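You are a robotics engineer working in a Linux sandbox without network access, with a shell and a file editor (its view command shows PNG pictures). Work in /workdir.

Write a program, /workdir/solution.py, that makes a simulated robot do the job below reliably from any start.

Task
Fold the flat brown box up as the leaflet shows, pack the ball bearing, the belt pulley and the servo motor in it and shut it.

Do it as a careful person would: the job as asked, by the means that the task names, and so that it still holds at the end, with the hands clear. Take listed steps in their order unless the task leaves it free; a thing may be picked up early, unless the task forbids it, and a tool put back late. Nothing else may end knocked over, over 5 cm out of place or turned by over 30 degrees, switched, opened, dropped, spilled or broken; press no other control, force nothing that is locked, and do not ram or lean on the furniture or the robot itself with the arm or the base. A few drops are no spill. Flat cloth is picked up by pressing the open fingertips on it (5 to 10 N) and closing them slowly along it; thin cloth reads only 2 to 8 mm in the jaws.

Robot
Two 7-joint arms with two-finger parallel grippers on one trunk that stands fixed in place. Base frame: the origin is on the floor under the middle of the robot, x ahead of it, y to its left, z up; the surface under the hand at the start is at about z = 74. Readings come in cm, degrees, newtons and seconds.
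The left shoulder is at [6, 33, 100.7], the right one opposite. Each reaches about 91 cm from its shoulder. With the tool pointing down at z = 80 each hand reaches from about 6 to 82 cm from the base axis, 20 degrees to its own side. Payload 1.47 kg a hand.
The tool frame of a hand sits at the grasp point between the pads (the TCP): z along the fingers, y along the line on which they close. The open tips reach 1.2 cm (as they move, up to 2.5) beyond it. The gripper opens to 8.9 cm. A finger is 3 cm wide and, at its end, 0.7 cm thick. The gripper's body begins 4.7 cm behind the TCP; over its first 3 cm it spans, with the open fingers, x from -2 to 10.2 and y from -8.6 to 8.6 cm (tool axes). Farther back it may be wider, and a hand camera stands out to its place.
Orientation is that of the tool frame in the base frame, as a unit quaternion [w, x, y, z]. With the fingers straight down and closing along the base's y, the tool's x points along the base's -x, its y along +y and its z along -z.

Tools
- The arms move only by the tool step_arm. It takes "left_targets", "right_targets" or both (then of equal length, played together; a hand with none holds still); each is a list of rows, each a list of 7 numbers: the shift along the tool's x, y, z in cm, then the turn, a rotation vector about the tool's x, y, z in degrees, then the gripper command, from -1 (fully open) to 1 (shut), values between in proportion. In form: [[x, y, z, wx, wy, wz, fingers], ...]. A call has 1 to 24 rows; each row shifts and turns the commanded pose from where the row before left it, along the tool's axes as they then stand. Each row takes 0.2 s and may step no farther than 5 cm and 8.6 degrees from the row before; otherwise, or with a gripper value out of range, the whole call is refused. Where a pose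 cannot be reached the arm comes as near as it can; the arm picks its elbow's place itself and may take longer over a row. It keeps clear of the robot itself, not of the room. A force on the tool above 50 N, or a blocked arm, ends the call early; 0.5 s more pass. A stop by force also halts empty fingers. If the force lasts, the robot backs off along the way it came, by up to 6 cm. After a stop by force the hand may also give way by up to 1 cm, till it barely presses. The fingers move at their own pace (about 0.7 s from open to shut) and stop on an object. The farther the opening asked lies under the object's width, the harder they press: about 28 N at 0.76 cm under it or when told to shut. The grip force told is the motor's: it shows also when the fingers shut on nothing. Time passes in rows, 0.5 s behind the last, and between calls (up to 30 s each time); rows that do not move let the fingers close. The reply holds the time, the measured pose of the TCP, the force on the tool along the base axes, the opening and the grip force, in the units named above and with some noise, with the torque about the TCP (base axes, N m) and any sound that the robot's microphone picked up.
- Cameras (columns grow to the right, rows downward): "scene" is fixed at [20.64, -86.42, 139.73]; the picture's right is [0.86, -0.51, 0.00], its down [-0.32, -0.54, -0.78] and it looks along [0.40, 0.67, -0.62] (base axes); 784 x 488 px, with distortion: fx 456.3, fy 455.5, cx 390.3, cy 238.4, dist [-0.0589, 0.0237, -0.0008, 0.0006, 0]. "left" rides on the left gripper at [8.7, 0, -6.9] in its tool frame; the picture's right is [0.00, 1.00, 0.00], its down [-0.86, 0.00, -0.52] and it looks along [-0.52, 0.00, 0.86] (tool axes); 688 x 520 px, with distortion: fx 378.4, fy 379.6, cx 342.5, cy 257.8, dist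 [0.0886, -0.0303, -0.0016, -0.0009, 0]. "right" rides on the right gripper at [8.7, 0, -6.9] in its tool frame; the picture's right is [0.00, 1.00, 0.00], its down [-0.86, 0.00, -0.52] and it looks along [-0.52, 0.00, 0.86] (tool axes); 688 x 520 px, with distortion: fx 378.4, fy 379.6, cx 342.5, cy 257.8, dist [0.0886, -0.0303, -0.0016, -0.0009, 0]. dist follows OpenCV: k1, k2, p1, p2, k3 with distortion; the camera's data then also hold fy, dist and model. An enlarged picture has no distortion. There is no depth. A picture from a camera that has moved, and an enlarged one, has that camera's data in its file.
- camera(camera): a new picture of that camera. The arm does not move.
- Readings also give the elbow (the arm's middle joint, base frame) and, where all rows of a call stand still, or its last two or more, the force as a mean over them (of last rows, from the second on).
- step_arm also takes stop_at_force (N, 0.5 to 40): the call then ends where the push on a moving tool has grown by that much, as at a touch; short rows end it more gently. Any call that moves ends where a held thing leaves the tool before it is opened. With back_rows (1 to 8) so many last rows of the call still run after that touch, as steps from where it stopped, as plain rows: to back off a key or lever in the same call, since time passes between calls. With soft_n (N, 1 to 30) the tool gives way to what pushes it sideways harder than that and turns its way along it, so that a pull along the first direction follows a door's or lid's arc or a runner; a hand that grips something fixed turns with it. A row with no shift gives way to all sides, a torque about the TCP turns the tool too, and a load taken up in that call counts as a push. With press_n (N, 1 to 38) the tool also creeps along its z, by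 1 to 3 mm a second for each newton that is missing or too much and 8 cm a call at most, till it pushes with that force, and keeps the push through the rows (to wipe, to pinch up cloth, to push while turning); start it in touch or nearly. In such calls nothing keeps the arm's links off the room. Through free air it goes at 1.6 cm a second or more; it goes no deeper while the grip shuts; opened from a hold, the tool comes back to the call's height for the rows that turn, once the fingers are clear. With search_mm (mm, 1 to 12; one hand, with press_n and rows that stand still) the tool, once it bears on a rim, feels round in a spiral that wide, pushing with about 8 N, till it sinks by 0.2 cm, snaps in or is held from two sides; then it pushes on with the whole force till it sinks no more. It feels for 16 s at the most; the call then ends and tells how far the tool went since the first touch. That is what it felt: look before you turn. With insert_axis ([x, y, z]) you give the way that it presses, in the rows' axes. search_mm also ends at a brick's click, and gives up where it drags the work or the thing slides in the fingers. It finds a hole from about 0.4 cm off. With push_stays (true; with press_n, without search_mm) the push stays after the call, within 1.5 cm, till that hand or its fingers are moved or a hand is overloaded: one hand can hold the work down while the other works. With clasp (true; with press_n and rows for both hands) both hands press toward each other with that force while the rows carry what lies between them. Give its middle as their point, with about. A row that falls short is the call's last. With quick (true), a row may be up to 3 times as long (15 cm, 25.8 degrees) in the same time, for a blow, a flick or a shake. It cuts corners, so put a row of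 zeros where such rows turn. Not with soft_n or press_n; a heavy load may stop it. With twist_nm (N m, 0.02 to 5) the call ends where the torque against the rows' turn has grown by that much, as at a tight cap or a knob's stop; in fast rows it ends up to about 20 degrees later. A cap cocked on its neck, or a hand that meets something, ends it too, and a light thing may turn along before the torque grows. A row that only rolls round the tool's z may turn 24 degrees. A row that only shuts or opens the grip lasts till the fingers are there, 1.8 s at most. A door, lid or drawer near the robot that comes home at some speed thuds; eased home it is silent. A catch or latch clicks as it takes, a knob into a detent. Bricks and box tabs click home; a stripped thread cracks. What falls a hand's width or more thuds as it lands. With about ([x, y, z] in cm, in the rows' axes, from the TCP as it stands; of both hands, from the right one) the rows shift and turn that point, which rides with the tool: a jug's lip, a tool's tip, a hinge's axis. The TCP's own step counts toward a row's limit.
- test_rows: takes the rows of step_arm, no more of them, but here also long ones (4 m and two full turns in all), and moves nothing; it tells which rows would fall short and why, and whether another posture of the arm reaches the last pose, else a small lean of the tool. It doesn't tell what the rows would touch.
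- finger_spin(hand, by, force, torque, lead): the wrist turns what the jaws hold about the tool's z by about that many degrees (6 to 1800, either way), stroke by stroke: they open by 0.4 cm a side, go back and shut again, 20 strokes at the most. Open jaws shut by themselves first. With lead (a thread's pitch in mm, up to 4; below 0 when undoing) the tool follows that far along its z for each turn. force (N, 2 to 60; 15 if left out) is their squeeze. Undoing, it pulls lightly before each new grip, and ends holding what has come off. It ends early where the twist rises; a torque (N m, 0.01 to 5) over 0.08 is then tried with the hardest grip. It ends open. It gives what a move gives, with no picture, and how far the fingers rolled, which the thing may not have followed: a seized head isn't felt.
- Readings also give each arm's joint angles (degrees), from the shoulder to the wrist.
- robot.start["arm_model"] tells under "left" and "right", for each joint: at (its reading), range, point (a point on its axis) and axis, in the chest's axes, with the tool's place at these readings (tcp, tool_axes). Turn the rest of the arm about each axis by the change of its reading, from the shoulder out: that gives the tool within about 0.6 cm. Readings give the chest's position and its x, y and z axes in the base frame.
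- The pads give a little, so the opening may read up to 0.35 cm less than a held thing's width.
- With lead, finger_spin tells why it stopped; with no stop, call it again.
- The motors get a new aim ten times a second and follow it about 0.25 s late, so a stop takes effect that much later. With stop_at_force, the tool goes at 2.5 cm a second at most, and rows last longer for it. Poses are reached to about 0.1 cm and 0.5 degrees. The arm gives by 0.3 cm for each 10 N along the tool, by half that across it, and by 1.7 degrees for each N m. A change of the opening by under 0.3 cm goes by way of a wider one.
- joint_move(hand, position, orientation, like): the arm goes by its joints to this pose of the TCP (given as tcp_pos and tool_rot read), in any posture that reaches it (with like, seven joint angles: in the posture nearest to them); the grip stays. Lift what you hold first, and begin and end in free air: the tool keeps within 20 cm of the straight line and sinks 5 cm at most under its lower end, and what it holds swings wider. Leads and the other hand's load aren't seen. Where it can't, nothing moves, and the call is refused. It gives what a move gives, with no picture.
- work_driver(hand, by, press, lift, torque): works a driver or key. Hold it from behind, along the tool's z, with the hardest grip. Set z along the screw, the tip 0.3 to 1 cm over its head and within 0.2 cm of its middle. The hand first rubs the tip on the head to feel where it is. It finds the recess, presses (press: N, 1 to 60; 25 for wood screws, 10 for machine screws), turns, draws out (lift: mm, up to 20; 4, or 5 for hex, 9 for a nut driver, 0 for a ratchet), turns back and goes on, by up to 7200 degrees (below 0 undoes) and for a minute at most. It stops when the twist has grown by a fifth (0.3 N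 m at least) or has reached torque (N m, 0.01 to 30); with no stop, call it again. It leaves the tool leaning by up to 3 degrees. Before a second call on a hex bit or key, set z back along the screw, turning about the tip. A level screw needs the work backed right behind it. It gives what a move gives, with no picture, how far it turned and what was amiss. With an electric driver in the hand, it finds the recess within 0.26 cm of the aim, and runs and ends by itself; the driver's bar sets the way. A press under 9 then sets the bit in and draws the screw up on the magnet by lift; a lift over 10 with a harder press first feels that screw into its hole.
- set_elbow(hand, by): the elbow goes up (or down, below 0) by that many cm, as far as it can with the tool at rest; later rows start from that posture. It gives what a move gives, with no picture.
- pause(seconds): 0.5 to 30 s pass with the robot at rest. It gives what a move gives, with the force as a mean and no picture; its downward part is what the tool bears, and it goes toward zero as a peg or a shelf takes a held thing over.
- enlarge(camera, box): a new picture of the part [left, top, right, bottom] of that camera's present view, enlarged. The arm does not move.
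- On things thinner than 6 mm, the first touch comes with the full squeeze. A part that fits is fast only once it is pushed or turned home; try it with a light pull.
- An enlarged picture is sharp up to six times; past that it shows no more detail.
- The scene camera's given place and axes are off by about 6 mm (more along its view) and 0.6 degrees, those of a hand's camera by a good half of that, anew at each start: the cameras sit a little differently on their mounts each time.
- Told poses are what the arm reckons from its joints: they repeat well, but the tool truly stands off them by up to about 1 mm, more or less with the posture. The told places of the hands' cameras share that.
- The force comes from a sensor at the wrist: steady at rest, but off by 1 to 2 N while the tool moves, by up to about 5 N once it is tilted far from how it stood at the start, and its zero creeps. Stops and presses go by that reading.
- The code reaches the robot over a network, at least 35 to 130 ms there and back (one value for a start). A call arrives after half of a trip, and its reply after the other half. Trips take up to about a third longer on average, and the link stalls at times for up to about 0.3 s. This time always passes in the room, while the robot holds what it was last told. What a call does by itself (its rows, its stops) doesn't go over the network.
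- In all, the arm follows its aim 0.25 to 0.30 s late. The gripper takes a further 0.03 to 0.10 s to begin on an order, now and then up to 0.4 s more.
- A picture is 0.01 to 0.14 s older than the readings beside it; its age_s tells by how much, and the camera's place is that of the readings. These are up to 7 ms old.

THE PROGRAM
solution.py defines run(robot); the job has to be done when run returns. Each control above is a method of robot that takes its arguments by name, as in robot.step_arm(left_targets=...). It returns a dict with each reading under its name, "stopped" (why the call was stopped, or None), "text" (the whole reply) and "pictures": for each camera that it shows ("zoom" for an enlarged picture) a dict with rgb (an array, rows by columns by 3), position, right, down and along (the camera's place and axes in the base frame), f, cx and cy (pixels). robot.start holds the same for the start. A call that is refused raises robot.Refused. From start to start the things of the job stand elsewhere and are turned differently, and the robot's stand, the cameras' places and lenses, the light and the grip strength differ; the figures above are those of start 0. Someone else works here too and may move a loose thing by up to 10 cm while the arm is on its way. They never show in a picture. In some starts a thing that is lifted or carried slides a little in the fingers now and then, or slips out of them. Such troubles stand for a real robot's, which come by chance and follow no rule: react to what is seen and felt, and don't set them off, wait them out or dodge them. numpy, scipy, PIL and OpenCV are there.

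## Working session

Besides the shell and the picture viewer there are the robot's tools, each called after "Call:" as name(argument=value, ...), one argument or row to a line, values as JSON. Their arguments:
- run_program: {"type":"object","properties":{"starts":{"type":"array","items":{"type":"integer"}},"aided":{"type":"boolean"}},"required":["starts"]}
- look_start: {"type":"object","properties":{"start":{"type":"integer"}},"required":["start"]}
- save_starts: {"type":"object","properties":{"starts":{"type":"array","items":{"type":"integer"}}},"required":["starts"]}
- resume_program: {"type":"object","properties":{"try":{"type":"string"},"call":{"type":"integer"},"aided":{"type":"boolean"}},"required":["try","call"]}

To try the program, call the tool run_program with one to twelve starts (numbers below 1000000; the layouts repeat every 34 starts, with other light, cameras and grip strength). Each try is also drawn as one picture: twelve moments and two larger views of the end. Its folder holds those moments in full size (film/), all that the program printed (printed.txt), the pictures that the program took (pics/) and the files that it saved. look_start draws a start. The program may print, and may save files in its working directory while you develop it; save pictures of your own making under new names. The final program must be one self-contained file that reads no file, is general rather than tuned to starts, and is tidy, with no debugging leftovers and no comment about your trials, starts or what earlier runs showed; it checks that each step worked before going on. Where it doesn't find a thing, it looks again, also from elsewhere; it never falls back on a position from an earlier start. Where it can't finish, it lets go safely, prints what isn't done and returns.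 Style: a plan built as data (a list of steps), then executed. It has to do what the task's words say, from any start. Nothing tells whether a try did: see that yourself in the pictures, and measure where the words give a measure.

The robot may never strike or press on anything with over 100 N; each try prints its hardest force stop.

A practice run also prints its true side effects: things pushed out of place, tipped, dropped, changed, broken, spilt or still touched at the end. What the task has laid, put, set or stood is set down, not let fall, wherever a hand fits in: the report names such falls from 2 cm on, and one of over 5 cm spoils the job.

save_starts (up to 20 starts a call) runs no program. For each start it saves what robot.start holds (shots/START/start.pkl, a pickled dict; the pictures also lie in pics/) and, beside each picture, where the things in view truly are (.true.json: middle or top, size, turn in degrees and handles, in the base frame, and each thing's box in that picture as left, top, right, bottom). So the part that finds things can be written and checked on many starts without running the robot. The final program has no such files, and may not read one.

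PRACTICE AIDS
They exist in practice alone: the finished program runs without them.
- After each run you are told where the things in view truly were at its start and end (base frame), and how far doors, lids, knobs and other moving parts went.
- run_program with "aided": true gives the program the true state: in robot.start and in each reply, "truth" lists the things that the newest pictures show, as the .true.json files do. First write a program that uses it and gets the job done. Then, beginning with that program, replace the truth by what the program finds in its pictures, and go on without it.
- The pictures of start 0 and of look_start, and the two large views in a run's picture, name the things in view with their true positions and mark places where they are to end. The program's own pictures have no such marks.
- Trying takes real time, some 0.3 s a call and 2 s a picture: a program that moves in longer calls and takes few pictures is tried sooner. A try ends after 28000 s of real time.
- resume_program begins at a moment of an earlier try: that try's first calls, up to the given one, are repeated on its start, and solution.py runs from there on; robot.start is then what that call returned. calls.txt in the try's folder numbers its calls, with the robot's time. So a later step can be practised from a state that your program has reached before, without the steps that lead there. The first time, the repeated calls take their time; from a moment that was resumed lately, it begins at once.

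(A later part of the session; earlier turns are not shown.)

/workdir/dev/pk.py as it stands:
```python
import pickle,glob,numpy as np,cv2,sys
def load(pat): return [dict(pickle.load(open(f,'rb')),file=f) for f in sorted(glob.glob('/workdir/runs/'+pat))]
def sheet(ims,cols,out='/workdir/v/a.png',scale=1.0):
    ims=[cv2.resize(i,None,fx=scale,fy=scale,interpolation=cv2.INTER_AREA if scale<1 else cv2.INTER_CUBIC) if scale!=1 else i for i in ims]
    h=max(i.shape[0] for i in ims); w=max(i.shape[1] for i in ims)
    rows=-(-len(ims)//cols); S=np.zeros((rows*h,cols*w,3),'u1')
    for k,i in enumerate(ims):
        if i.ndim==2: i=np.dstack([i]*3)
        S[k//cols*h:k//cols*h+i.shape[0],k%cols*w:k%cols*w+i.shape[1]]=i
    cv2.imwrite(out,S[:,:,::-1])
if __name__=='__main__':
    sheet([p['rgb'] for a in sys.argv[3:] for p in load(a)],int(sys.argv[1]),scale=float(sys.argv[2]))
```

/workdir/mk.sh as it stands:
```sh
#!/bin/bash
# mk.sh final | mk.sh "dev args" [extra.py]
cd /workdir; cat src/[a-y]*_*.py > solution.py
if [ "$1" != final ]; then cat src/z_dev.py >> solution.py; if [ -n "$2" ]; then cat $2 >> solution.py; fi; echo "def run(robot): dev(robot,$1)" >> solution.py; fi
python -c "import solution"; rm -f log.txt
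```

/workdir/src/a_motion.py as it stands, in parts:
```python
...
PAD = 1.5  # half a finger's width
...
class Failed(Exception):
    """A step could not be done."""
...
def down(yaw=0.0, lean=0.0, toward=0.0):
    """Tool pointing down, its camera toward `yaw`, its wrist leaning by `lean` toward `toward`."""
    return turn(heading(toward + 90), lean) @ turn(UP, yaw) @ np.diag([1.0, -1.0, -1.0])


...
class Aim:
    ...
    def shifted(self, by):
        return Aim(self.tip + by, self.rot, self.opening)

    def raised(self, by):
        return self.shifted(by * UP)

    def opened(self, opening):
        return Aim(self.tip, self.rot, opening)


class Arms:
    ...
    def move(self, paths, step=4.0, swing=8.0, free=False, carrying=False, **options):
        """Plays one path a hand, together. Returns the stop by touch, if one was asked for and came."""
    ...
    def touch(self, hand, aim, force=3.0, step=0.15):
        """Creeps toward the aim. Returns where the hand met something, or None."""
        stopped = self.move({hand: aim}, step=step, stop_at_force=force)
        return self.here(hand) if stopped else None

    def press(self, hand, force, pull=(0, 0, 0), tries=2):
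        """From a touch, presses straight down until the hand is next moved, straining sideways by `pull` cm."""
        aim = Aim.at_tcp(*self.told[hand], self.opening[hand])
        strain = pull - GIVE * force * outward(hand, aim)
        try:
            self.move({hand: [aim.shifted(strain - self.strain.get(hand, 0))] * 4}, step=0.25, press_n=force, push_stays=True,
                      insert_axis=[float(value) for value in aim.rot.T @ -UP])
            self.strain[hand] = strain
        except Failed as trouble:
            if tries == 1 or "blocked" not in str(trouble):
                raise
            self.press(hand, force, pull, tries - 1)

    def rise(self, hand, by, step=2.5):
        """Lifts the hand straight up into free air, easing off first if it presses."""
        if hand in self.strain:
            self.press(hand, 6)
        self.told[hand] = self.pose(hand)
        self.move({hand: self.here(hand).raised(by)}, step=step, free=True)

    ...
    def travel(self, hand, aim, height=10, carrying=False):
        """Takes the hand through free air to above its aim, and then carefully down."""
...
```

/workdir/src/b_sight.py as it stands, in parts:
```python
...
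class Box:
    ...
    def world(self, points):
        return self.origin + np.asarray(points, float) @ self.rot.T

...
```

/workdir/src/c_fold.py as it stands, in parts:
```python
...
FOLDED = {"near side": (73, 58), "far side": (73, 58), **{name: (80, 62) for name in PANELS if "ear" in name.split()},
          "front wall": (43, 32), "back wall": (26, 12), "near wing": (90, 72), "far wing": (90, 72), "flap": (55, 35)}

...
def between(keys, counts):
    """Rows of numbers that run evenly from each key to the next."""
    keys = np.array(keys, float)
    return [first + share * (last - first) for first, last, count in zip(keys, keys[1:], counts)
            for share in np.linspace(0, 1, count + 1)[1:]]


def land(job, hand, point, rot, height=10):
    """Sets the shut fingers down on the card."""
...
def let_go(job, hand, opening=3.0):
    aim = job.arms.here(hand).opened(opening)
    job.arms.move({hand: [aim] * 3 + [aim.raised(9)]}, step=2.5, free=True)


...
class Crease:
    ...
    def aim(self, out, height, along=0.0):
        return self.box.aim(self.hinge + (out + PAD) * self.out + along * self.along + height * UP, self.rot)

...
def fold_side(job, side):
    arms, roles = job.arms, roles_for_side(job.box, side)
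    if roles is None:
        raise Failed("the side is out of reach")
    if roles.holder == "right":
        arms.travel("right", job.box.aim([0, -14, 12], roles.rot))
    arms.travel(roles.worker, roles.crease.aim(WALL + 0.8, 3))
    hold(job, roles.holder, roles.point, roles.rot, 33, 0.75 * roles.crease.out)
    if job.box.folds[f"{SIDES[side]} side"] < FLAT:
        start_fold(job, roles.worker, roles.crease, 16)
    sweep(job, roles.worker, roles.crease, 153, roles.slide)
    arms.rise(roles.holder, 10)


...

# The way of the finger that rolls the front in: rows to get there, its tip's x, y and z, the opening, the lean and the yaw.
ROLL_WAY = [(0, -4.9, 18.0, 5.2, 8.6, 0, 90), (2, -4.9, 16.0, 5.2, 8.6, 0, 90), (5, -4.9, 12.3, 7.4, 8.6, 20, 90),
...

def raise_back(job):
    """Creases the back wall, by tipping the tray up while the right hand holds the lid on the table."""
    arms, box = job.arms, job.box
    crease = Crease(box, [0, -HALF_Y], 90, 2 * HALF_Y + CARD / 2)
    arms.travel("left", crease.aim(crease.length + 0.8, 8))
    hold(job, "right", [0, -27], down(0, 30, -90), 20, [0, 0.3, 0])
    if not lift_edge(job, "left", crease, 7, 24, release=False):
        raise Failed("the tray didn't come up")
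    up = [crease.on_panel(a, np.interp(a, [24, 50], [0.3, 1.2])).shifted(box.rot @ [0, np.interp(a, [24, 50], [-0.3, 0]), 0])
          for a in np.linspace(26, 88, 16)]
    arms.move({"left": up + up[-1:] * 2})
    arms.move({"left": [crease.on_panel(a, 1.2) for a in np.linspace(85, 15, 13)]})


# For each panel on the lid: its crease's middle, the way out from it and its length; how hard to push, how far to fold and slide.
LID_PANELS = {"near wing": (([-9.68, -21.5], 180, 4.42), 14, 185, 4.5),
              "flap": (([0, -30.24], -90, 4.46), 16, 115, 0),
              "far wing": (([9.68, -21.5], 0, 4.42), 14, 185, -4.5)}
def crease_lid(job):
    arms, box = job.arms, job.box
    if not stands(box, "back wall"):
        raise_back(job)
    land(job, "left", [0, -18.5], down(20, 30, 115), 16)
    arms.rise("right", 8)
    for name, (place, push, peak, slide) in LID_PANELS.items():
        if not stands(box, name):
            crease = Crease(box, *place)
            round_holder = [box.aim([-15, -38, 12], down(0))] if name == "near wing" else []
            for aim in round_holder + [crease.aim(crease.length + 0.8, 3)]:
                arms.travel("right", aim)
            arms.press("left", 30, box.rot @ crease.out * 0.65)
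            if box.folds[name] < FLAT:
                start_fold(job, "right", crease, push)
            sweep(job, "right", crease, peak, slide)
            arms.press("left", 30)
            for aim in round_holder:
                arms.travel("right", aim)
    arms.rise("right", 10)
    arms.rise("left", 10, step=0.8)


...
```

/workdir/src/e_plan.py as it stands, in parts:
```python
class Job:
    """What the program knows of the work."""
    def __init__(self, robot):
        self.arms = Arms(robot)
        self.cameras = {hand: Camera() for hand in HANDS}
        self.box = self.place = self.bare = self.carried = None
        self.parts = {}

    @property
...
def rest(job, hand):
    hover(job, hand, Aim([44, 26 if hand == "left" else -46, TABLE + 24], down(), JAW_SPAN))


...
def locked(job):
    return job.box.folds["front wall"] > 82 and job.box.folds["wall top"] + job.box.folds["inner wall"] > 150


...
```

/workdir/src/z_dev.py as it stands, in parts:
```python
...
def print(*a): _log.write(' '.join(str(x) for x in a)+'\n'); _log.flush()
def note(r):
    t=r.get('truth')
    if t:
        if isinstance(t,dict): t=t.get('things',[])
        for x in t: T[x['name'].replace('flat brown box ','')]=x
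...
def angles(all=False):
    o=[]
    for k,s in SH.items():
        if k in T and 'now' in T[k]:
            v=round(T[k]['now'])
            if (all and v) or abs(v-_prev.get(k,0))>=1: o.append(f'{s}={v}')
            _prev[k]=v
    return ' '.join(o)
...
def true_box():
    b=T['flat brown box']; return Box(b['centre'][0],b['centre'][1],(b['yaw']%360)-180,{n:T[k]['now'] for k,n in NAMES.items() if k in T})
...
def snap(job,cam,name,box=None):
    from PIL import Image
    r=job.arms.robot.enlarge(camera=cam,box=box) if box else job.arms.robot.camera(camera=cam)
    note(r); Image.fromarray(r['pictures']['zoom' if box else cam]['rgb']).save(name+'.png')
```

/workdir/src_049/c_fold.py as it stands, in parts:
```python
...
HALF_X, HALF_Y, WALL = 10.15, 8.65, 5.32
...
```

```bash
cd /workdir; for s in 5 2 30; do echo; echo "#### $s"; awk '/^== 9/{p=1} /^== 10/{p=0} p' runs/067_start$s/log.txt | cut -c1-175 | head -75; done
```

```text
#### 5
== 9 roll the front wall over the ears and lock it 348.6
151 mv R[10.88 -2.27 9.94] w5.01 box[0.1 0.1 0.1]0/0 
152 touch R[10.95 -1.96 2.14] w5.01 
153 mv R[10.16 -1.99 2.30]F[0.6 -0.9 1.6] w0.27/25N box[0.0 0.2 0.1]0/0 Sf=90 Eff=87 FW=42
154 mv L[-9.15 19.51 13.09] w8.55 box[-0.1 0.2 0.1]0/0 Eff=86
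155 touch L[-9.22 19.53 5.12] w8.55 
156 mv L[-9.24 17.51 5.23] w8.55 
157 mv L[-9.03 13.85 5.89] q[37,15,11,130,-41,26,172] w8.55 Eff=88 FW=59 WT=16
158 mv L[-8.67 8.64 6.15]F[0.2 1.8 0.2] q[81,22,-28,125,-34,22,175] w8.55 box[-0.1 -0.1 0.2]1/0 Sn=71 Eff=90 Efn=95 FW=90 WT=20 IW=10
159 mv L[-6.44 8.49 6.30]F[-3.4 2.4 2.5] q[82,25,-31,123,-28,20,168] w8.64/2N box[0.1 -0.0 0.1]0/0 Sn=89 Efn=90 WT=22 IW=11
160 mv L[-6.35 7.16 5.65]F[-3.1 6.0 4.5] q[78,27,-27,119,-22,23,164] w8.73/3N R[10.28 -2.33 2.31]F[2.8 -4.4 1.7] w0.33/25N box[0.1 -0.3 0.1]1/0 Sn=90 WT=38 IW=18
161 mv L[-6.38 6.51 5.51]F[-1.3 0.1 3.2] w8.67/2N box[0.1 -0.3 0.2]1/0 Sn=89 WT=48 IW=16 STOP stopped in row 3 (left hand): the held thing left the tool
162 mv L[-6.43 5.92 3.93]F[0.1 5.3 10.5] w8.79/6N R[10.27 -2.42 2.30]F[-0.2 -3.1 -0.5] w0.33/24N box[0.1 -0.4 0.1]1/0 Sn=90 WT=76 IW=14
163 mv L[-8.73 5.52 3.90]F[6.7 -0.1 10.6] q[78,29,-24,118,-20,23,164] w8.85/8N R[10.06 -2.19 2.31]F[-4.3 -1.6 1.0] w0.33/25N box[-0.2 -0.5 0.1]2/0 Sf=89 Sn=89 WT=78 IW=12
164 mv L[-7.88 7.59 3.56]F[1.8 1.8 7.2] w8.79/5N WT=87
165 mv L[-5.54 7.93 3.08]F[-2.4 0.7 5.9] w8.67 box[0.2 -0.4 0.2]1/0 Sf=90 WT=90 IW=13
166 mv L[-5.49 6.76 3.51]F[-2.0 -1.3 7.6] w5.43/4N box[0.1 -0.3 0.2]0/0 Sn=90 FW=88 WT=97 IW=16
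167 mv L[-5.47 6.70 3.53]F[-2.6 -3.3 13.3] w4.77/7N WT=98 IW=23
168 mv L[-5.48 6.83 3.03]F[-5.7 1.4 17.9] w4.20/10N FW=89 IW=53
169 mv L[-5.47 6.85 2.53]F[-4.8 -2.3 20.2] w4.17/15N IW=62 BW=-1
170 mv L[-5.44 6.91 1.96]F[-5.7 -2.0 21.9] w4.29/21N BW=0
171 mv L[-5.41 7.23 1.92]F[0.2 -9.7 16.2] w4.32/21N box[0.1 -0.0 0.2]-1/0 
172 mv L[-5.36 7.43 2.30]F[0.1 -10.2 15.6] w4.47/22N R[10.13 -1.99 2.35]F[-1.2 4.1 0.2] w0.33/25N box[0.1 0.3 0.2]-1/0 BW=-1
173 mv L[-5.37 7.54 1.90]F[-0.6 -5.3 17.1] w4.32/20N WT=97 BW=0
174 mv L[-5.35 7.42 2.26]F[0.2 -9.2 15.5] w4.53/21N BW=-1
175 mv L[-5.36 7.56 1.88]F[-1.7 -3.9 18.1] w4.32/21N IW=63 BW=0
176 mv L[-5.35 7.43 2.26]F[-0.3 -9.4 15.9] w4.56/22N BW=-1
177 mv L[-5.34 7.57 1.85]F[-1.6 -5.3 16.5] w4.35/21N BW=0
178 mv L[-5.32 8.40 6.90] box[0.1 -0.5 0.2]0/0 Sn=74 Eff=87 Efn=79 FW=48 WT=63 IW=38 Wf=1 STOP stopped in row 6 (left hand): the held thing left the tool
179 mv L[-5.54 8.17 7.61] WT=59 IW=37
180 mv L[-5.40 8.21 7.49] WT=60
181 touch L[-5.42 8.20 6.93] Efn=80 FW=49 WT=64 IW=38
182 mv L[-5.46 8.20 8.89] Efn=79 WT=57 IW=36
183 mv L[3.47 8.22 7.55] FW=50 WT=59
184 touch L[3.51 8.20 6.94]F[0.3 0.4 1.6] Efn=81 FW=51 WT=63 IW=37
185 mv L[3.54 8.23 8.98] Efn=79 FW=50 WT=57 IW=36
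186 mv L[3.52 8.22 14.90] 
187 mv R[10.39 -3.24 11.34] w3.00 box[0.0 -0.5 0.1]0/0 Sf=72 Eff=80
188 mv L[3.57 8.23 19.28] w8.88 
189 jm L[-7.43 42.65 23.98] q[10,-17,1,130,0,67,10] w8.88 
190 mv R[10.44 -3.26 19.39] w8.85 
191 jm R[-3.23 -3.06 35.45] q[21,-24,0,124,-8,62,24] w8.85 
193 jm R[-2.90 -21.06 35.41] q[-7,-28,-1,128,3,61,-9] w8.85 
see 2 0.99 d[-0.12 -0.11]  0.31 WT=76/57 IW=103/36
195 mv R[10.86 -1.97 10.01]F[-0.5 -1.3 -0.8] w4.95 box[0.1 0.1 0.1]-0/0 
196 touch R[10.84 -2.06 2.17] w4.95 
197 mv R[10.18 -1.93 2.27] w0.27/26N box[0.0 0.1 0.1]1/0 Sf=90 Eff=87 FW=49
198 mv L[-9.32 19.61 12.94] w8.61 box[0.0 0.0 0.1]1/0 
199 touch L[-9.21 19.53 5.30] w8.61 box[0.0 0.0 0.2]1/0 
200 mv L[-9.16 17.49 5.15] w8.61 box[0.0 0.0 0.1]1/0 
201 mv L[-8.92 13.81 5.91] q[37,16,11,129,-41,27,173] w8.61 
202 mv L[-8.64 8.46 6.15] q[81,23,-28,124,-33,22,175] w8.61 box[0.0 0.0 0.2]1/0 FW=51 WT=58
203 mv L[-6.31 8.46 6.16] q[81,26,-30,122,-27,21,168] w8.61 box[0.1 0.1 0.2]-0/0 Sn=90 Efn=88 FW=49 WT=57
204 mv L[-6.31 6.89 5.48]F[-1.8 1.7 1.6] q[77,28,-25,117,-21,24,163] w8.64/2N box[0.1 0.0 0.1]1/0 Sn=91 Eff=88 FW=53 WT=64 IW=38
205 mv L[-6.46 5.88 4.63]F[-0.8 1.4 1.8] w8.64/2N box[0.0 0.0 0.1]1/0 Sn=87 Efn=86 FW=57 WT=70 IW=41
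206 mv L[-6.63 5.40 3.90]F[1.7 -0.1 6.1] w8.73/4N Sn=90 Eff=89 Efn=91 FW=62 WT=71 IW=45
207 mv L[-9.05 5.35 3.84]F[5.4 0.3 7.7] q[78,30,-24,117,-19,24,165] w8.79/6N R[10.07 -1.85 2.30]F[-3.4 0.2 0.9] w0.33/25N box[-0.1 0.1 0.1]1/0 Eff=90 Efn=89 FW=63 WT=69 IW=48
208 mv L[-8.21 7.34 3.42]F[-1.0 1.2 5.0] w8.67/2N box[0.1 -0.1 0.1]1/0 Sf=91 Sn=91 Eff=102 Efn=101 FW=73 WT=68 IW=46
209 mv L[-5.55 7.78 3.08]F[-1.2 0.7 2.4] w8.67/1N box[0.1 0.0 0.1]1/0 Sf=90 Sn=92 Eff=89 Efn=106 FW=79 WT=69 IW=44
210 mv L[-5.48 6.85 3.50]F[-1.3 2.8 5.9] w5.19/3N Efn=107 FW=80 WT=68 IW=46
211 mv L[-5.47 6.87 3.39]F[-1.8 0.4 8.7] w4.95/16N R[10.21 -1.99 2.28]F[1.7 -2.6 -0.3] w0.27/25N box[0.1 0.0 0.2]1/0 Efn=105 FW=81 WT=52 IW=65
212 mv L[-5.49 6.80 3.41]F[-6.5 5.0 23.1] w4.56/25N FW=85 WT=30 IW=90
213 mv L[-5.47 6.69 3.46]F[-9.8 8.8 34.2] w4.20/26N Eff=90 FW=89 WT=14 IW=108
214 mv L[-5.46 6.33 3.29]F[-9.2 3.8 39.7] w5.04/26N Eff=93 FW=91 WT=11 IW=112
215 mv L[-5.48 6.82 3.13]F[-7.3 -1.9 36.6] w3.81/24N Eff=98 Efn=100 WT=17 IW=114
216 mv L[-5.60 8.48 0.42] w0.93/28N box[0.0 0.2 0.2]-0/0 Sn=88 Eff=90 Efn=90 FW=90 WT=70 IW=110 STOP stopped in row 1 (left hand): the held thing left the tool
217 mv L[-5.63 8.36 0.81]F[1.7 -1.4 -6.1] w1.41/28N R[10.17 -1.69 2.59]F[-2.2 0.5 4.4] w0.33/25N box[0.0 0.3 0.6]-0/2 WT=68 IW=112 BW=-2
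218 mv L[-5.52 8.23 0.64]F[-1.5 3.0 -2.2] w0.96/28N R[10.30 -2.04 2.34]F[0.6 -3.7 0.6] w0.33/25N box[0.1 -0.1 0.3]1/0 Sf=91 Sn=89 WT=75 IW=105 BW=0
219 mv L[-5.59 8.25 0.95]F[1.5 -0.6 -4.4] w1.41/28N R[10.21 -1.77 2.60]F[-1.3 -1.0 4.4] w0.33/25N box[0.0 0.2 0.7]1/3 WT=72 IW=108 BW=-2
220 mv L[-5.55 8.17 0.69]F[-1.6 3.6 -0.4] w0.96/28N R[10.26 -2.11 2.31]F[1.5 -4.3 -0.3] w0.33/24N box[0.1 -0.1 0.3]1/1 WT=76 IW=104 BW=0
221 mv L[-5.54 8.21 0.99]F[0.5 0.0 -3.3] w1.41/28N R[10.21 -1.80 2.64]F[-1.2 -1.4 4.6] w0.33/25N box[0.0 0.1 0.8]-0/3 WT=71 IW=109 BW=-2
222 mv L[-5.54 8.15 0.66]F[-1.7 4.2 -0.5] w0.96/28N R[10.25 -2.04 2.29]F[1.4 -4.5 -0.8] w0.33/25N box[0.1 -0.1 0.3]1/1 WT=76 IW=104 BW=0
223 mv L[-5.54 8.12 7.54] box[0.0 0.1 0.2]1/0 Sf=90 Sn=88 WT=75
224 mv L[-5.43 8.17 7.44] 
225 touch L[-5.48 8.13 5.75] Sn=89 WT=76 IW=103

#### 2
== 9 roll the front wall over the ears and lock it 458.9
205 mv R[11.11 -2.26 10.06] w4.96 box[-0.0 0.0 0.1]0/0 
206 touch R[10.73 -1.94 2.11] w4.96 
207 mv R[10.23 -1.99 2.23] w0.28/25N box[0.1 0.0 0.2]0/0 Sf=90 Eff=86 FW=41
208 mv L[-9.26 19.48 12.89] w8.60 
209 touch L[-9.24 19.49 5.18] w8.60 
210 mv L[-9.22 17.52 5.29] w8.60 
211 mv L[-8.94 13.85 5.99] q[37,16,10,130,-41,26,171] w8.60 box[0.1 -0.1 0.2]0/0 Eff=88 FW=57 WT=20
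212 mv L[-8.74 8.63 6.22] q[79,22,-27,125,-35,22,175] w8.60 box[0.0 -0.2 0.2]1/0 Sn=71 Eff=90 Efn=95 FW=90 WT=22 IW=7
213 mv L[-6.46 8.52 6.31]F[-3.2 1.0 2.1] q[80,25,-30,122,-29,20,168] w8.64 box[0.2 -0.1 0.2]0/0 Sn=87 Efn=90 WT=24 IW=8
214 mv L[-6.32 7.12 5.61]F[-2.5 4.1 3.7] q[76,27,-25,118,-23,23,164] w8.68/2N R[10.33 -2.29 2.14]F[1.8 -4.0 -0.3] w0.32/24N box[0.2 -0.4 0.2]0/0 Sn=90 WT=42 IW=14
215 mv L[-6.37 6.08 4.85]F[-1.4 2.8 3.5] w8.68/2N box[0.1 -0.5 0.2]1/0 WT=62 IW=15
216 mv L[-6.69 5.70 4.01]F[-0.3 2.6 7.7] w8.76/5N box[0.1 -0.4 0.2]1/0 Sn=89 WT=76 IW=14
217 mv L[-9.04 5.40 3.98]F[4.6 -1.4 6.7] q[76,29,-23,118,-21,23,164] w8.81/5N R[9.95 -1.87 2.13]F[-3.8 -0.5 0.6] w0.32/25N box[-0.3 -0.1 0.1]1/0 Sf=89 WT=78 IW=12
218 mv L[-8.00 7.48 3.61]F[0.7 0.9 5.7] w8.76/4N box[-0.1 -0.2 0.2]1/0 Sf=90 WT=84 IW=11
219 mv L[-5.55 7.81 3.26]F[-2.4 0.7 3.6] w8.72 box[0.2 -0.2 0.2]0/0 WT=86
220 mv L[-5.43 6.80 3.52]F[-0.8 1.0 3.4] w5.19/1N box[0.1 -0.1 0.2]0/0 Sn=90 WT=95 IW=13
221 mv L[-5.42 7.05 3.21]F[0.2 0.6 3.7] w4.44 WT=97 IW=15
222 mv L[-5.36 7.02 2.52]F[0.4 -0.9 4.7] w3.84/2N box[0.1 0.0 0.2]0/0 WT=98 IW=31
223 mv L[-5.45 7.14 1.71]F[0.3 -1.3 4.1] w3.51/2N IW=45
224 mv L[-5.44 7.29 0.86]F[0.2 -0.9 3.8] w3.32 IW=54
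225 mv L[-5.44 8.05 0.83]F[1.6 -2.0 2.5] w2.11/24N box[-0.0 0.2 0.2]-1/0 Sn=89 FW=89 WT=83 IW=83
226 mv L[-5.48 8.43 0.99]F[4.8 -4.6 -2.8] w1.44/27N R[10.13 -1.79 2.52]F[-4.5 4.0 5.0] w0.32/25N box[-0.0 0.2 0.5]-1/2 Sn=88 FW=90 WT=69 IW=105 BW=-2
227 mv L[-5.49 8.31 0.76]F[0.6 0.2 3.0] w0.97/26N box[0.1 -0.1 0.2]0/1 WT=72 IW=108 BW=-1
228 mv L[-5.48 8.43 0.93]F[3.5 -3.7 -2.7] w1.36/28N box[-0.0 0.2 0.6]-1/2 WT=70 IW=110 BW=-2
229 mv L[-5.51 8.30 0.71]F[1.1 1.7 1.9] w0.97/25N box[0.1 -0.1 0.2]0/0 Sn=89 WT=80 IW=100 BW=-1 !heard: click, click
230 mv L[-5.53 8.30 7.55] box[0.1 0.0 0.2]0/0 IW=99
231 mv L[-5.55 8.28 13.52] 
232 mv R[10.28 -2.06 11.29] w3.00 BW=0
233 mv L[-5.52 8.22 19.24] w8.88 
234 jm L[-8.09 42.92 24.00] q[10,-17,1,130,0,67,10] w8.88 
235 mv R[10.21 -1.99 19.31] w8.88 
236 jm R[-3.28 -3.13 35.50] q[21,-24,0,124,-8,62,23] w8.88 
238 jm R[-2.84 -21.03 35.49] q[-7,-28,-1,127,3,61,-9] w8.88 
see 2 1.00 d[ 0.04 -0.04] -0.45 

#### 30
== 9 roll the front wall over the ears and lock it 419.2
186 mv R[11.18 -1.98 10.04] w5.00 box[0.0 0.1 0.1]1/0 
187 touch R[10.75 -1.93 2.18] w5.00 
188 mv R[10.20 -2.07 2.23] w0.27/25N Sf=90 Sn=72 Eff=86 Ebn=79 FW=43
189 mv L[-9.33 19.56 13.06] w8.57 
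190 touch L[-9.22 19.57 5.15] w8.57 
191 mv L[-9.16 17.49 5.21] w8.57 
192 mv L[-8.93 13.83 5.90] q[38,16,10,129,-41,27,172] w8.57 Eff=88 FW=59 WT=13
193 mv L[-8.62 8.60 6.21] q[80,23,-28,124,-34,23,175] w8.57 R[10.20 -2.15 2.21]F[-0.7 -2.1 2.8] w0.32/25N box[0.0 -0.1 0.1]1/0 Sn=71 Eff=90 Efn=95 FW=90 WT=16 IW=15
194 mv L[-6.37 8.46 6.28]F[-3.1 0.6 3.3] q[82,26,-31,122,-26,21,168] w8.67/2N R[10.31 -2.20 2.23]F[2.0 -2.4 1.1] w0.32/24N box[0.1 0.0 0.1]1/0 Sn=90 Efn=90 WT=18 IW=17
195 mv L[-6.24 7.09 5.62]F[-3.7 5.0 5.1] q[78,28,-27,118,-21,24,164] w8.71/4N R[10.39 -2.46 2.22]F[2.6 -5.0 1.5] w0.32/25N box[0.2 -0.4 0.1]1/0 WT=33 IW=26
196 mv L[-6.22 6.46 5.47]F[-0.7 -1.2 3.7] w8.67/2N box[0.2 -0.4 0.2]1/0 WT=43 IW=23 STOP stopped in row 3 (left hand): the held thing left the tool
197 mv L[-6.49 5.86 4.01]F[-0.7 5.5 12.8] w8.84/7N box[0.2 -0.4 0.1]1/0 WT=71 IW=20
198 mv L[-8.82 5.45 4.00]F[7.0 -1.1 11.1] q[79,30,-25,117,-19,24,164] w8.88/8N R[10.08 -2.25 2.21]F[-5.7 -1.5 2.1] w0.32/25N box[-0.2 -0.4 0.1]3/0 Sf=89 Sn=88 WT=72 IW=18
199 mv L[-7.94 7.48 3.57]F[2.0 0.2 7.7] w8.80/4N box[-0.1 -0.4 0.1]3/0 Sn=89 WT=82
200 mv L[-5.48 7.87 3.06]F[-2.1 1.0 5.2] w8.67 box[0.2 -0.5 0.2]1/0 Sf=90 WT=86 IW=19
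201 mv L[-5.42 6.86 3.39]F[-0.3 0.3 5.1] w5.27/2N box[0.2 -0.4 0.2]1/0 Sn=90 WT=96 IW=22
202 mv L[-5.38 7.06 2.97]F[1.1 -1.2 2.8] w4.43/2N IW=24
203 mv L[-5.42 7.07 2.21]F[0.6 -1.6 6.0] w3.89/3N WT=98 IW=41
204 mv L[-5.51 7.33 1.29]F[0.1 -2.2 3.7] w3.57/1N box[0.2 -0.2 0.2]1/0 IW=54
205 mv L[-5.47 7.43 0.62]F[0.0 -3.1 5.0] w3.36/2N IW=60
206 mv L[-5.43 8.26 0.66]F[0.3 -3.3 4.5] w0.92/24N R[10.38 -2.35 2.24]F[-1.4 2.9 0.1] w0.32/25N box[0.2 -0.1 0.2]-0/0 Sn=88 WT=71 IW=109
207 mv L[-5.44 8.37 0.73]F[4.4 -7.7 -1.6] w1.36/28N R[10.31 -2.07 2.59]F[-4.4 5.8 5.8] w0.32/24N box[0.1 0.2 0.5]-0/2 WT=70 IW=110 BW=-2
208 mv L[-5.45 8.30 0.52]F[0.8 -2.9 2.0] w0.92/24N box[0.2 -0.1 0.2]-0/0 Sn=89 WT=81 IW=100 BW=0 !heard: click, click
209 mv L[-5.51 8.41 7.24] box[0.2 -0.3 0.2]1/0 IW=99
210 mv L[-5.47 8.23 13.22] 
211 mv R[10.66 -2.88 11.31] w3.00 
212 mv L[-5.51 8.28 19.27] w8.88 
213 jm L[-7.20 42.98 24.03] q[10,-17,0,130,0,67,10] w8.88 
214 mv R[10.61 -2.86 19.29] w8.88 
215 jm R[-3.32 -3.03 35.45] q[22,-24,-1,124,-8,61,24] w8.88 
217 jm R[-3.10 -21.04 35.43] q[-7,-28,-1,127,3,61,-9] w8.88 
see 2 1.00 d[ 0.08 -0.09] -0.26 
```

```bash
cd /workdir; cat dev/x.py | head -40; cat dev/sheet.py dev/v.py | head -60; cat v; sed -n 160,172p runs/067_start5/calls.txt | cut -c1-150
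```

```text
def dev(robot,*a):
    global JOB
    note(robot.start); job=JOB=Job(robot); job.box=true_box()
    snap(job,'left','l'); snap(job,'right','r'); snap(job,'scene','s'); snap(job,'left','lz',[200,200,490,420])
    print(angles(True)); print(robot.start['text'])
import pickle,numpy as np,cv2,sys
cam=sys.argv[1]; T=[]
for s in range(36):
    d=pickle.load(open(f'shots/{s%34}/start.pkl','rb')); im=cv2.resize(d['pictures'][cam]['rgb'],(275,208),interpolation=cv2.INTER_AREA)
    cv2.putText(im,str(s),(4,14),0,0.5,(255,0,0),1); T.append(im)
cv2.imwrite('v/a.png',np.vstack([np.hstack(T[i*6:i*6+6]) for i in range(6)])[:,:,::-1])
import sys; sys.path.insert(0,'/workdir/dev')
from pk import *
for f in sorted(glob.glob('/workdir/src/[ab]*_*.py')): exec(compile(open(f).read(),f,'exec'))
np.set_printoptions(precision=2,suppress=True,linewidth=200)
NAMES={'left side':'far side','right side':'near side','left front ear':'far front ear','right front ear':'near front ear','left back ear':'far back ear','right back ear':'near back ear','front wall':'front wall','wall top':'wall top','inner wall':'inner wall','back wall':'back wall','lid':'lid','left lid wing':'far wing','right lid wing':'near wing','lid flap':'flap'}
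def tbox(p):
    T=p['truth']; b=T['flat brown box']
    return Box(b['centre'][0],b['centre'][1],b['yaw']%360-180,{n:T[k]['now'] for k,n in NAMES.items() if k in T})
def overlay(view,box,s=1):
    im=cv2.undistort(view.told['rgb'],view.lens,np.array(view.told['dist'],float)); im=cv2.resize(im,None,fx=s,fy=s,interpolation=cv2.INTER_CUBIC)
    for n,sl in box.slabs().items():
        cv2.polylines(im,[np.int32(((view.project(sl.mean(0))+0.5)*s-0.5)*16)],True,(0,0,255),1,cv2.LINE_AA,4)
    return im
SH={'far side':'Sf','near side':'Sn','far front ear':'Eff','near front ear':'Efn','far back ear':'Ebf','near back ear':'Ebn','front wall':'FW','wall top':'WT','inner wall':'IW','back wall':'BW','lid':'LID','far wing':'Wf','near wing':'Wn','flap':'FL'}
def cmp(b,t,thr=3):
    d=t.local(b.origin); return f'd[{d[0]:5.2f} {d[1]:5.2f}] {(b.yaw-t.yaw+180)%360-180:5.2f} '+' '.join(f'{SH[n]}={b.folds[n]:.0f}/{t.folds[n]:.0f}' for n in SH if abs(b.folds[n]-t.folds[n])>thr)
160 374.1 s step_arm
161 375.2 s step_arm
162 376.6 s step_arm
163 378.4 s step_arm
164 380.2 s step_arm
165 382.0 s step_arm
166 384.1 s step_arm
167 385.1 s step_arm
168 386.2 s step_arm
169 387.8 s step_arm
170 388.8 s step_arm
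171 391.0 s step_arm
172 392.6 s step_armcat: v: Is a directory
```

```bash
cd /workdir; cat > dev/x.py <<'E'
def dev(robot,*a):
    global JOB
    note(robot.start); job=JOB=Job(robot); job.box=true_box()
    snap(job,'left','l'); snap(job,'right','r'); snap(job,'scene','s')
    r=robot.camera(camera='scene')['pictures']['scene']
    c=job.box.world([-5.5,6,5])-r['position']; z=c@np.array(r['along']); u=r['cx']+r['f']*(c@np.array(r['right']))/z; v=r['cy']+r['f']*(c@np.array(r['down']))/z
    snap(job,'scene','sz',[int(u-60),int(v-50),int(u+60),int(v+30)])
    snap(job,'left','lz',[170,260,520,520])
    print(angles(True)); print(robot.start['text'])
E
./mk.sh "0" dev/x.py
```

```text
(no output)
```

Call:
resume_program(
  try="067_start5",
  call=167,
  aided=true,
)

```text
start 5: the program ran to its end; ended at 387 s after 6 calls; force stops 0; side effects: spares box front is still touched; spares box inner is still touched; spares box left side is still touched; picture: runs/068_start5/film.png
truly, at the start (base frame, cm): flat brown box middle [49.1, -13.9, 74.1], turned -153.0 degrees; ball bearing middle [47.6, 14.1, 74.9], turned 41.0 degrees; flat brown box inside top [49.2, -14.1, 74.3], turned -153.0 degrees; belt pulley middle [46.4, 21.8, 74.9], turned -112.0 degrees; servo motor middle [70.3, 11.8, 74.9], turned 120.0 degrees; flat brown box back wall middle [54.2, -24.0, 74.1], turned to -0.0 degrees (shut 90.0, open 0.0); flat brown box left side middle [60.5, -8.1, 74.1], turned to 0.0 degrees (shut 90.0, open 0.0); flat brown box left back ear middle [65.6, -18.1, 74.1], turned to 0.0 degrees (shut 90.0, open 0.0); flat brown box right side middle [37.7, -19.7, 74.1], turned to 0.0 degrees (shut 90.0, open 0.0); flat brown box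 front wall middle [43.9, -3.8, 74.1], turned to -0.0 degrees (shut 90.0, open 0.0); flat brown box right back ear middle [42.8, -29.8, 74.1], turned to 0.0 degrees (shut 90.0, open 0.0); flat brown box wall top middle [42.6, -1.2, 74.1], turned to -0.0 degrees (shut 90.0, open 0.0); flat brown box lid middle [59.1, -33.6, 74.1], turned to 0.0 degrees (shut 90.0, open 0.0); flat brown box left front ear middle [55.4, 1.9, 74.1], turned to -0.0 degrees (shut 90.0, open 0.0); flat brown box right front ear middle [32.6, -9.7, 74.1], turned to -0.0 degrees (shut 90.0, open 0.0); flat brown box inner wall middle [41.2, 1.5, 74.1], turned to -0.0 degrees (shut 90.0, open 0.0)
truly, at the end (base frame, cm): flat brown box middle [50.8, -17.2, 74.2], turned 179.0 degrees; ball bearing middle [47.6, 14.1, 74.9], turned 41.0 degrees; flat brown box inside top [50.8, -17.3, 74.3], turned 179.0 degrees; belt pulley middle [46.4, 21.8, 74.9], turned -112.0 degrees; servo motor middle [70.3, 11.8, 74.9], turned 120.0 degrees; flat brown box left side middle [61.0, -17.3, 76.8], turned to 90.3 degrees (shut 90.0, open 0.0); flat brown box wall top middle [51.0, -8.7, 79.4], turned to 97.8 degrees (shut 90.0, open 0.0); flat brown box inner wall middle [50.9, -11.3, 78.1], turned to 23.1 degrees (shut 90.0, open 0.0); flat brown box front wall middle [51.0, -8.4, 76.8], turned to 87.9 degrees (shut 90.0, open 0.0); flat brown box left back ear middle [58.0, -26.1, 76.8], turned to 79.3 degrees (shut 90.0, open 0.0); flat brown box right side middle [40.7, -17.0, 76.8], turned to 90.2 degrees (shut 90.0, open 0.0); flat brown box left front ear middle [58.2, -8.9, 76.8], turned to 89.5 degrees (shut 90.0, open 0.0); flat brown box back wall middle [50.7, -28.5, 74.2], turned to -0.3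 degrees (shut 90.0, open 0.0); flat brown box right back ear middle [43.5, -25.9, 76.8], turned to 79.2 degrees (shut 90.0, open 0.0); flat brown box left lid wing middle [62.3, -39.8, 74.2], turned to 0.0 degrees (shut 90.0, open 0.0); flat brown box lid middle [50.6, -39.3, 74.2], turned to 0.2 degrees (shut 90.0, open 0.0)
truly, parts that move: flat brown box back wall turns from 90 (shut) to 0 (open) degrees: -0 at the start, -0.4 to 0.2 on the way, -0.3 at the end; flat brown box left side turns from 90 (shut) to 0 (open) degrees: 0 at the start, 0 to 139.6 on the way, 90.3 at the end; flat brown box left back ear turns from 90 (shut) to 0 (open) degrees: 0 at the start, -8.9 to 151.6 on the way, 79.3 at the end; flat brown box right side turns from 90 (shut) to 0 (open) degrees: 0 at the start, 0 to 145.1 on the way, 90.2 at the end; flat brown box front wall turns from 90 (shut) to 0 (open) degrees: -0 at the start, -0.1 to 94 on the way, 87.9 at the end; flat brown box right back ear turns from 90 (shut) to 0 (open) degrees: 0 at the start, -21.4 to 151.9 on the way, 79.2 at the end; flat brown box wall top turns from 90 (shut) to 0 (open) degrees: -0 at the start, -0 to 97.8 on the way, 97.8 at the end; flat brown box lid turns from 90 (shut) to 0 (open) degrees: 0 at the start, -0.1 to 0.2 on the way, 0.2 at the end
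```

```bash
cd /workdir; d=runs/068_start5; ls $d; python -c "
from PIL import Image
ims=[Image.open('$d/'+n+'.png') for n in ('sz','l','lz','r')]
W=Image.new('RGB',(1400,1040))
for i,im in enumerate(ims):
    im.thumbnail((700,520)); W.paste(im,((i%2)*700,(i//2)*520))
W.save('v/a.png')"
```

```text
calls.txt
film
film.png
l.png
log.txt
lz.png
pics
printed.txt
r.png
s.png
solution.py
sz.png
```

View /workdir/v/a.png

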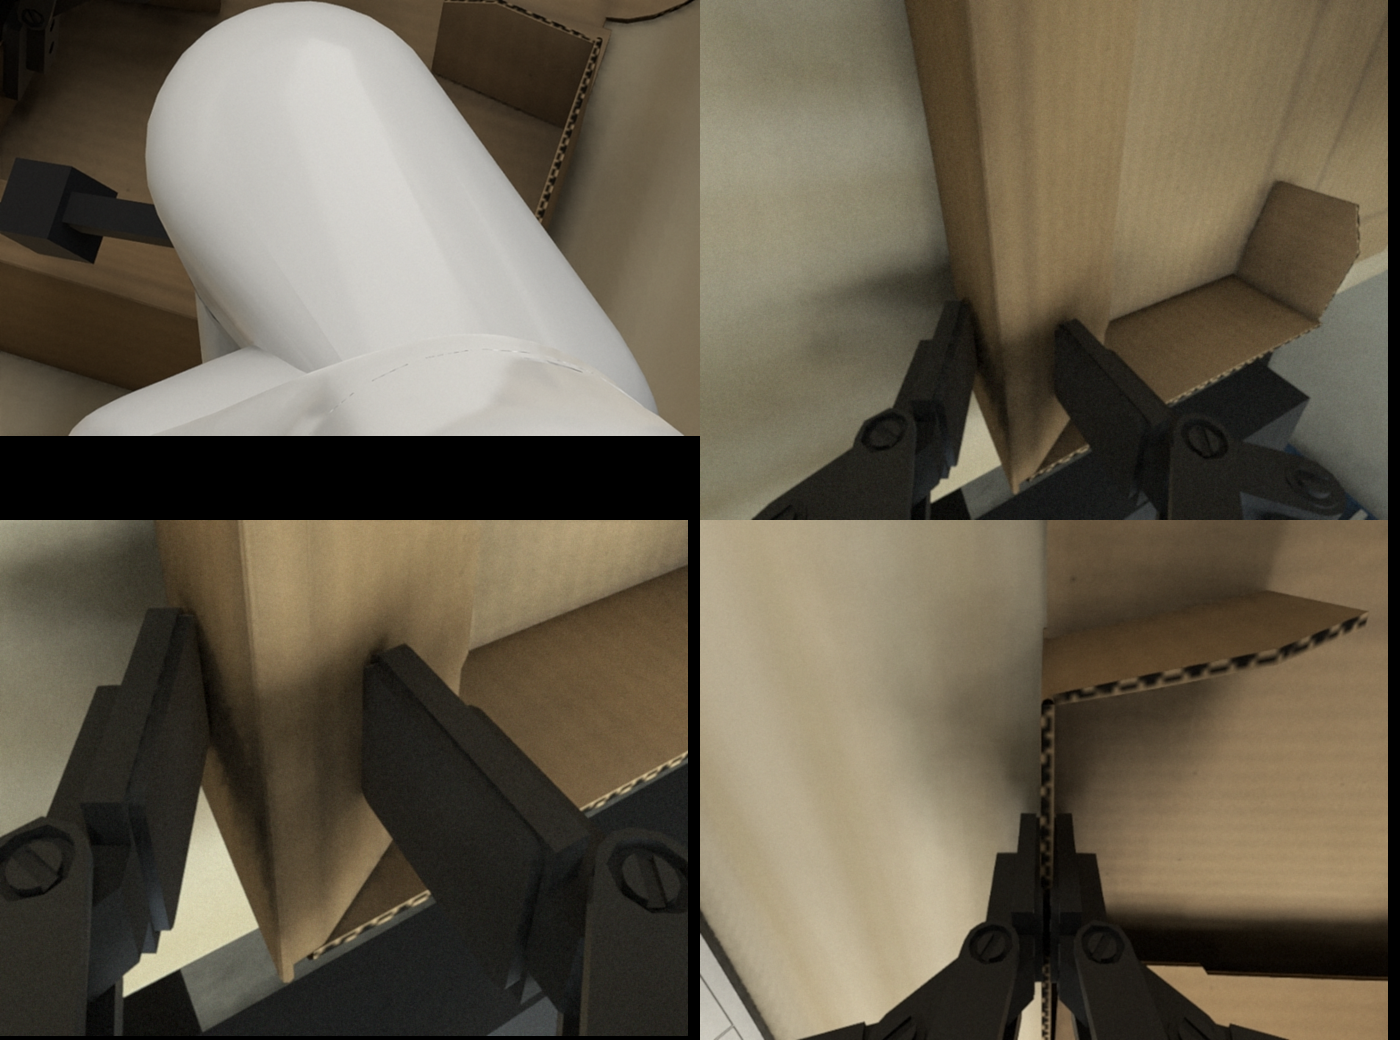

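```bash
cd /workdir; cp -r src src_067; python - <<'E'
import re
p='src/c_fold.py'; s=open(p).read()
a=s.index('# The way of the finger that rolls'); b=s.index('def raise_back')
s=s[:a]+'''# The ways of the finger that rolls the front over and tucks it in: rows to get there, its tip's x, y and z, the opening, lean and yaw.
ROLL_WAY = [(0, -4.9, 18.0, 5.2, 8.6, 0, 90), (2, -4.9, 16.0, 5.2, 8.6, 0, 90), (5, -4.9, 12.3, 7.4, 8.6, 20, 90),
            (6, -4.9, 7.0, 8.2, 8.6, 28, 90), (3, -2.5, 7.0, 8.2, 8.6, 28, 90), (3, -2.4, 5.3, 7.3, 8.6, 25, 90),
            (3, -2.5, 4.2, 6.3, 8.6, 23, 90), (4, -2.9, 3.8, 5.25, 8.6, 22, 90), (3, -5.5, 3.7, 5.2, 8.6, 22, 90),
            (6, -5.5, 3.3, 5.1, 8.6, 24, 45), (6, -5.5, 3.7, 4.9, 8.6, 25, 0), (6, -5.5, 3.9, 4.8, 5.9, 30, 0)]
TUCK_WAY = [ROLL_WAY[-1], (2, -5.5, 4.05, 4.0, 5.7, 30, 0), (2, -5.5, 4.6, 3.1, 4.95, 27, 0), (2, -5.5, 5.3, 2.3, 3.95, 20, 0),
            (2, -5.5, 5.95, 1.6, 3.1, 12, 0), (2, -5.5, 6.45, 0.7, 2.5, 0, 0)]


def fingertip_at(box, x, y, z, opening, lean, yaw):
    rot = down(yaw, lean, yaw + 90)
    return box.aim([x, y + PAD * np.sin(np.radians(yaw)), z] - rot[:, 1] * opening / 2, rot, opening)


def follow(job, way, limit=np.inf):
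    """Leads the left hand along a way. Stops where the card bears it up harder than `limit`, and returns whether it got through."""
    for (_, *last), (count, *following) in zip(way, way[1:]):
        job.arms.move({"left": [fingertip_at(job.box, *row) for row in between([last, following], [count])]})
        if job.arms.force("left")[2] > limit:
            return False
    return True


def tuck_inner_wall(job):
    """Turns the inner wall down between the jaws. A finger that curls under the load is lifted and set on anew."""
    for limit in (13, 16, 19):
        if follow(job, TUCK_WAY, limit):
            return
        start = fingertip_at(job.box, *TUCK_WAY[0][1:])
        job.arms.move({"left": [start, start.raised(0.5)]}, step=0.8, swing=5)
    raise Failed("the inner wall doesn't go down")


def latch_front(job):
    """Pinches the double wall, rocks it and presses on its top till both tabs have clicked."""
    arms, latched = job.arms, job.arms.clicks + 2

    def astride(lean, opening=0.0, height=0.7, y=8.2, x=-5.5):
        return job.box.aim([x, y, height], down(0, lean, 90), opening)

    arms.move({"left": [astride(0, 1.5, 0.6, 8.0)] * 2 + [astride(0)] * 4})
    for _ in range(3):
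        if arms.clicks < latched:
            arms.move({"left": [astride(lean, 0, 0.7 + lean / 30) for lean in (3, 6, 9, 12, 12)]})
            arms.move({"left": [astride(lean) for lean in (8, 4, 0, -4, -4, 0, 0)]})
    arms.move({"left": [astride(0, 3)] * 3 + [astride(0, 3, 7.5)] + [astride(0, 0, 7.5)] * 2}, free=True)
    for x, force in ((-5, 8), (4, 8), (-5, 18), (4, 18)):
        if arms.clicks < latched:
            arms.move({"left": astride(0, 0, 7.5, x=x)})
            arms.touch("left", astride(0, 0, 4.5, x=x), force=force)
            arms.rise("left", 2)
    arms.rise("left", 6)
    job.latched = arms.clicks >= latched


def roll_front(job):
    """One finger rolls the front wall over the ears while the other keeps the near side upright, then backs the wall."""
    arms, box = job.arms, job.box
    far_side = box.aim([HALF_X, -2, 2.2], down(-90))
    arms.travel("right", far_side.opened(5).shifted(box.rot @ [0.7, 0, 0]))
    arms.move({"right": [far_side] * 5})
    arms.travel("left", fingertip_at(box, *ROLL_WAY[0][1:]), 13)
    follow(job, ROLL_WAY)
    tuck_inner_wall(job)
    latch_front(job)
    let_go(job, "right")


'''+s[b:]
s=s.replace('roles.rot, 33, 0.75 * roles.crease.out)','roles.rot, 27, 0.4 * roles.crease.out)').replace('roles.crease, 16)','roles.crease, 15)')
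s=s.replace('arms.press("left", 30, box.rot @ crease.out * 0.65)','arms.press("left", 25, box.rot @ crease.out * 0.35)').replace('arms.press("left", 30)','arms.press("left", 25)')
s=s.replace('4.42), 14, 185','4.42), 14, 185').replace('4.46), 16, 115','4.46), 15, 115')
s=s.replace('"back wall": (26, 12)','"back wall": (26, 18)')
s=s.replace('''        raise_back(job)
    land(''','''        raise_back(job)
    else:
        rest(job, "right")
    land(''')
s=s.replace('''    arms.move({"left": up + up[-1:] * 2})
''','''    for leg in (up[:4], up[4:8], up[8:12], up[12:]):
        arms.move({"left": leg + leg[-1:]})
''')
open(p,'w').write(s)
p='src/a_motion.py'; s=open(p).read()
s=s.replace('''    def press(self, hand, force, pull=(0, 0, 0), tries=2):''','''    def press(self, hand, force, pull=(0, 0, 0), tries=3):''')
s=s.replace('self.press(hand, force, pull, tries - 1)','self.press(hand, 0.9 * force, 0.7 * np.asarray(pull), tries - 1)')
open(p,'w').write(s)
p='src/e_plan.py'; s=open(p).read()
s=s.replace('''        self.parts = {}
''','''        self.parts, self.latched = {}, False
''',1)
s=s.replace('return job.box.folds["front wall"] > 82 and job','return job.latched and job.box.folds["front wall"] > 82 and job')
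open(p,'w').write(s)
E
grep "^== 9" -B3 runs/067_start5/log.txt | cut -c1-120; grep "see 3" runs/067_start{5,2,30}/log.txt | head; sed -n 146,151p runs/067_start5/calls.txt
```

```text
147 jm R[-3.28 -3.04 35.44] q[22,-24,-1,124,-8,62,24] w8.88 
149 jm R[-3.02 -21.02 35.46] q[-7,-28,-1,127,3,61,-9] w8.88 
see 2 1.00 d[-0.11 -0.06] -0.08 
== 9 roll the front wall over the ears and lock it 348.6
runs/067_start5/log.txt:see 3 0.95 d[ 0.36 -0.40] -0.64 
runs/067_start5/log.txt:see 3 0.99 d[-0.10  0.03]  0.03  [-0.09 0.32 -0.29 -0.01 -0.26 -0.03]
runs/067_start5/log.txt:see 3 0.98 d[-0.09 -0.29] -0.11 WT=108/72
runs/067_start2/log.txt:see 3 0.99 d[ 0.31 -0.08] -0.27 
runs/067_start2/log.txt:see 3 0.98 d[ 0.08  0.02] -0.61  [0.04 0.04 -0.18 -0.14 -0.12 -0.02]
runs/067_start2/log.txt:see 3 0.97 d[ 0.07 -0.20] -0.39 LID=87/91
runs/067_start30/log.txt:see 3 0.98 d[ 0.09 -0.15]  0.06 
runs/067_start30/log.txt:see 3 0.99 d[-0.03  0.01]  0.17 LID=5/0 [-0.00 -0.02 -0.54 0.13 0.01 0.00]
146 345.3 s step_arm
147 347.0 s joint_move
148 347.1 s camera
149 348.6 s joint_move
150 348.7 s camera
151 354.9 s step_arm
```

```bash
cd /workdir; ./mk.sh "9,9,(51,-17),1,(-0.09,0.32,-0.29,-0.01,-0.26,-0.03)"
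```

```text
(no output)
```

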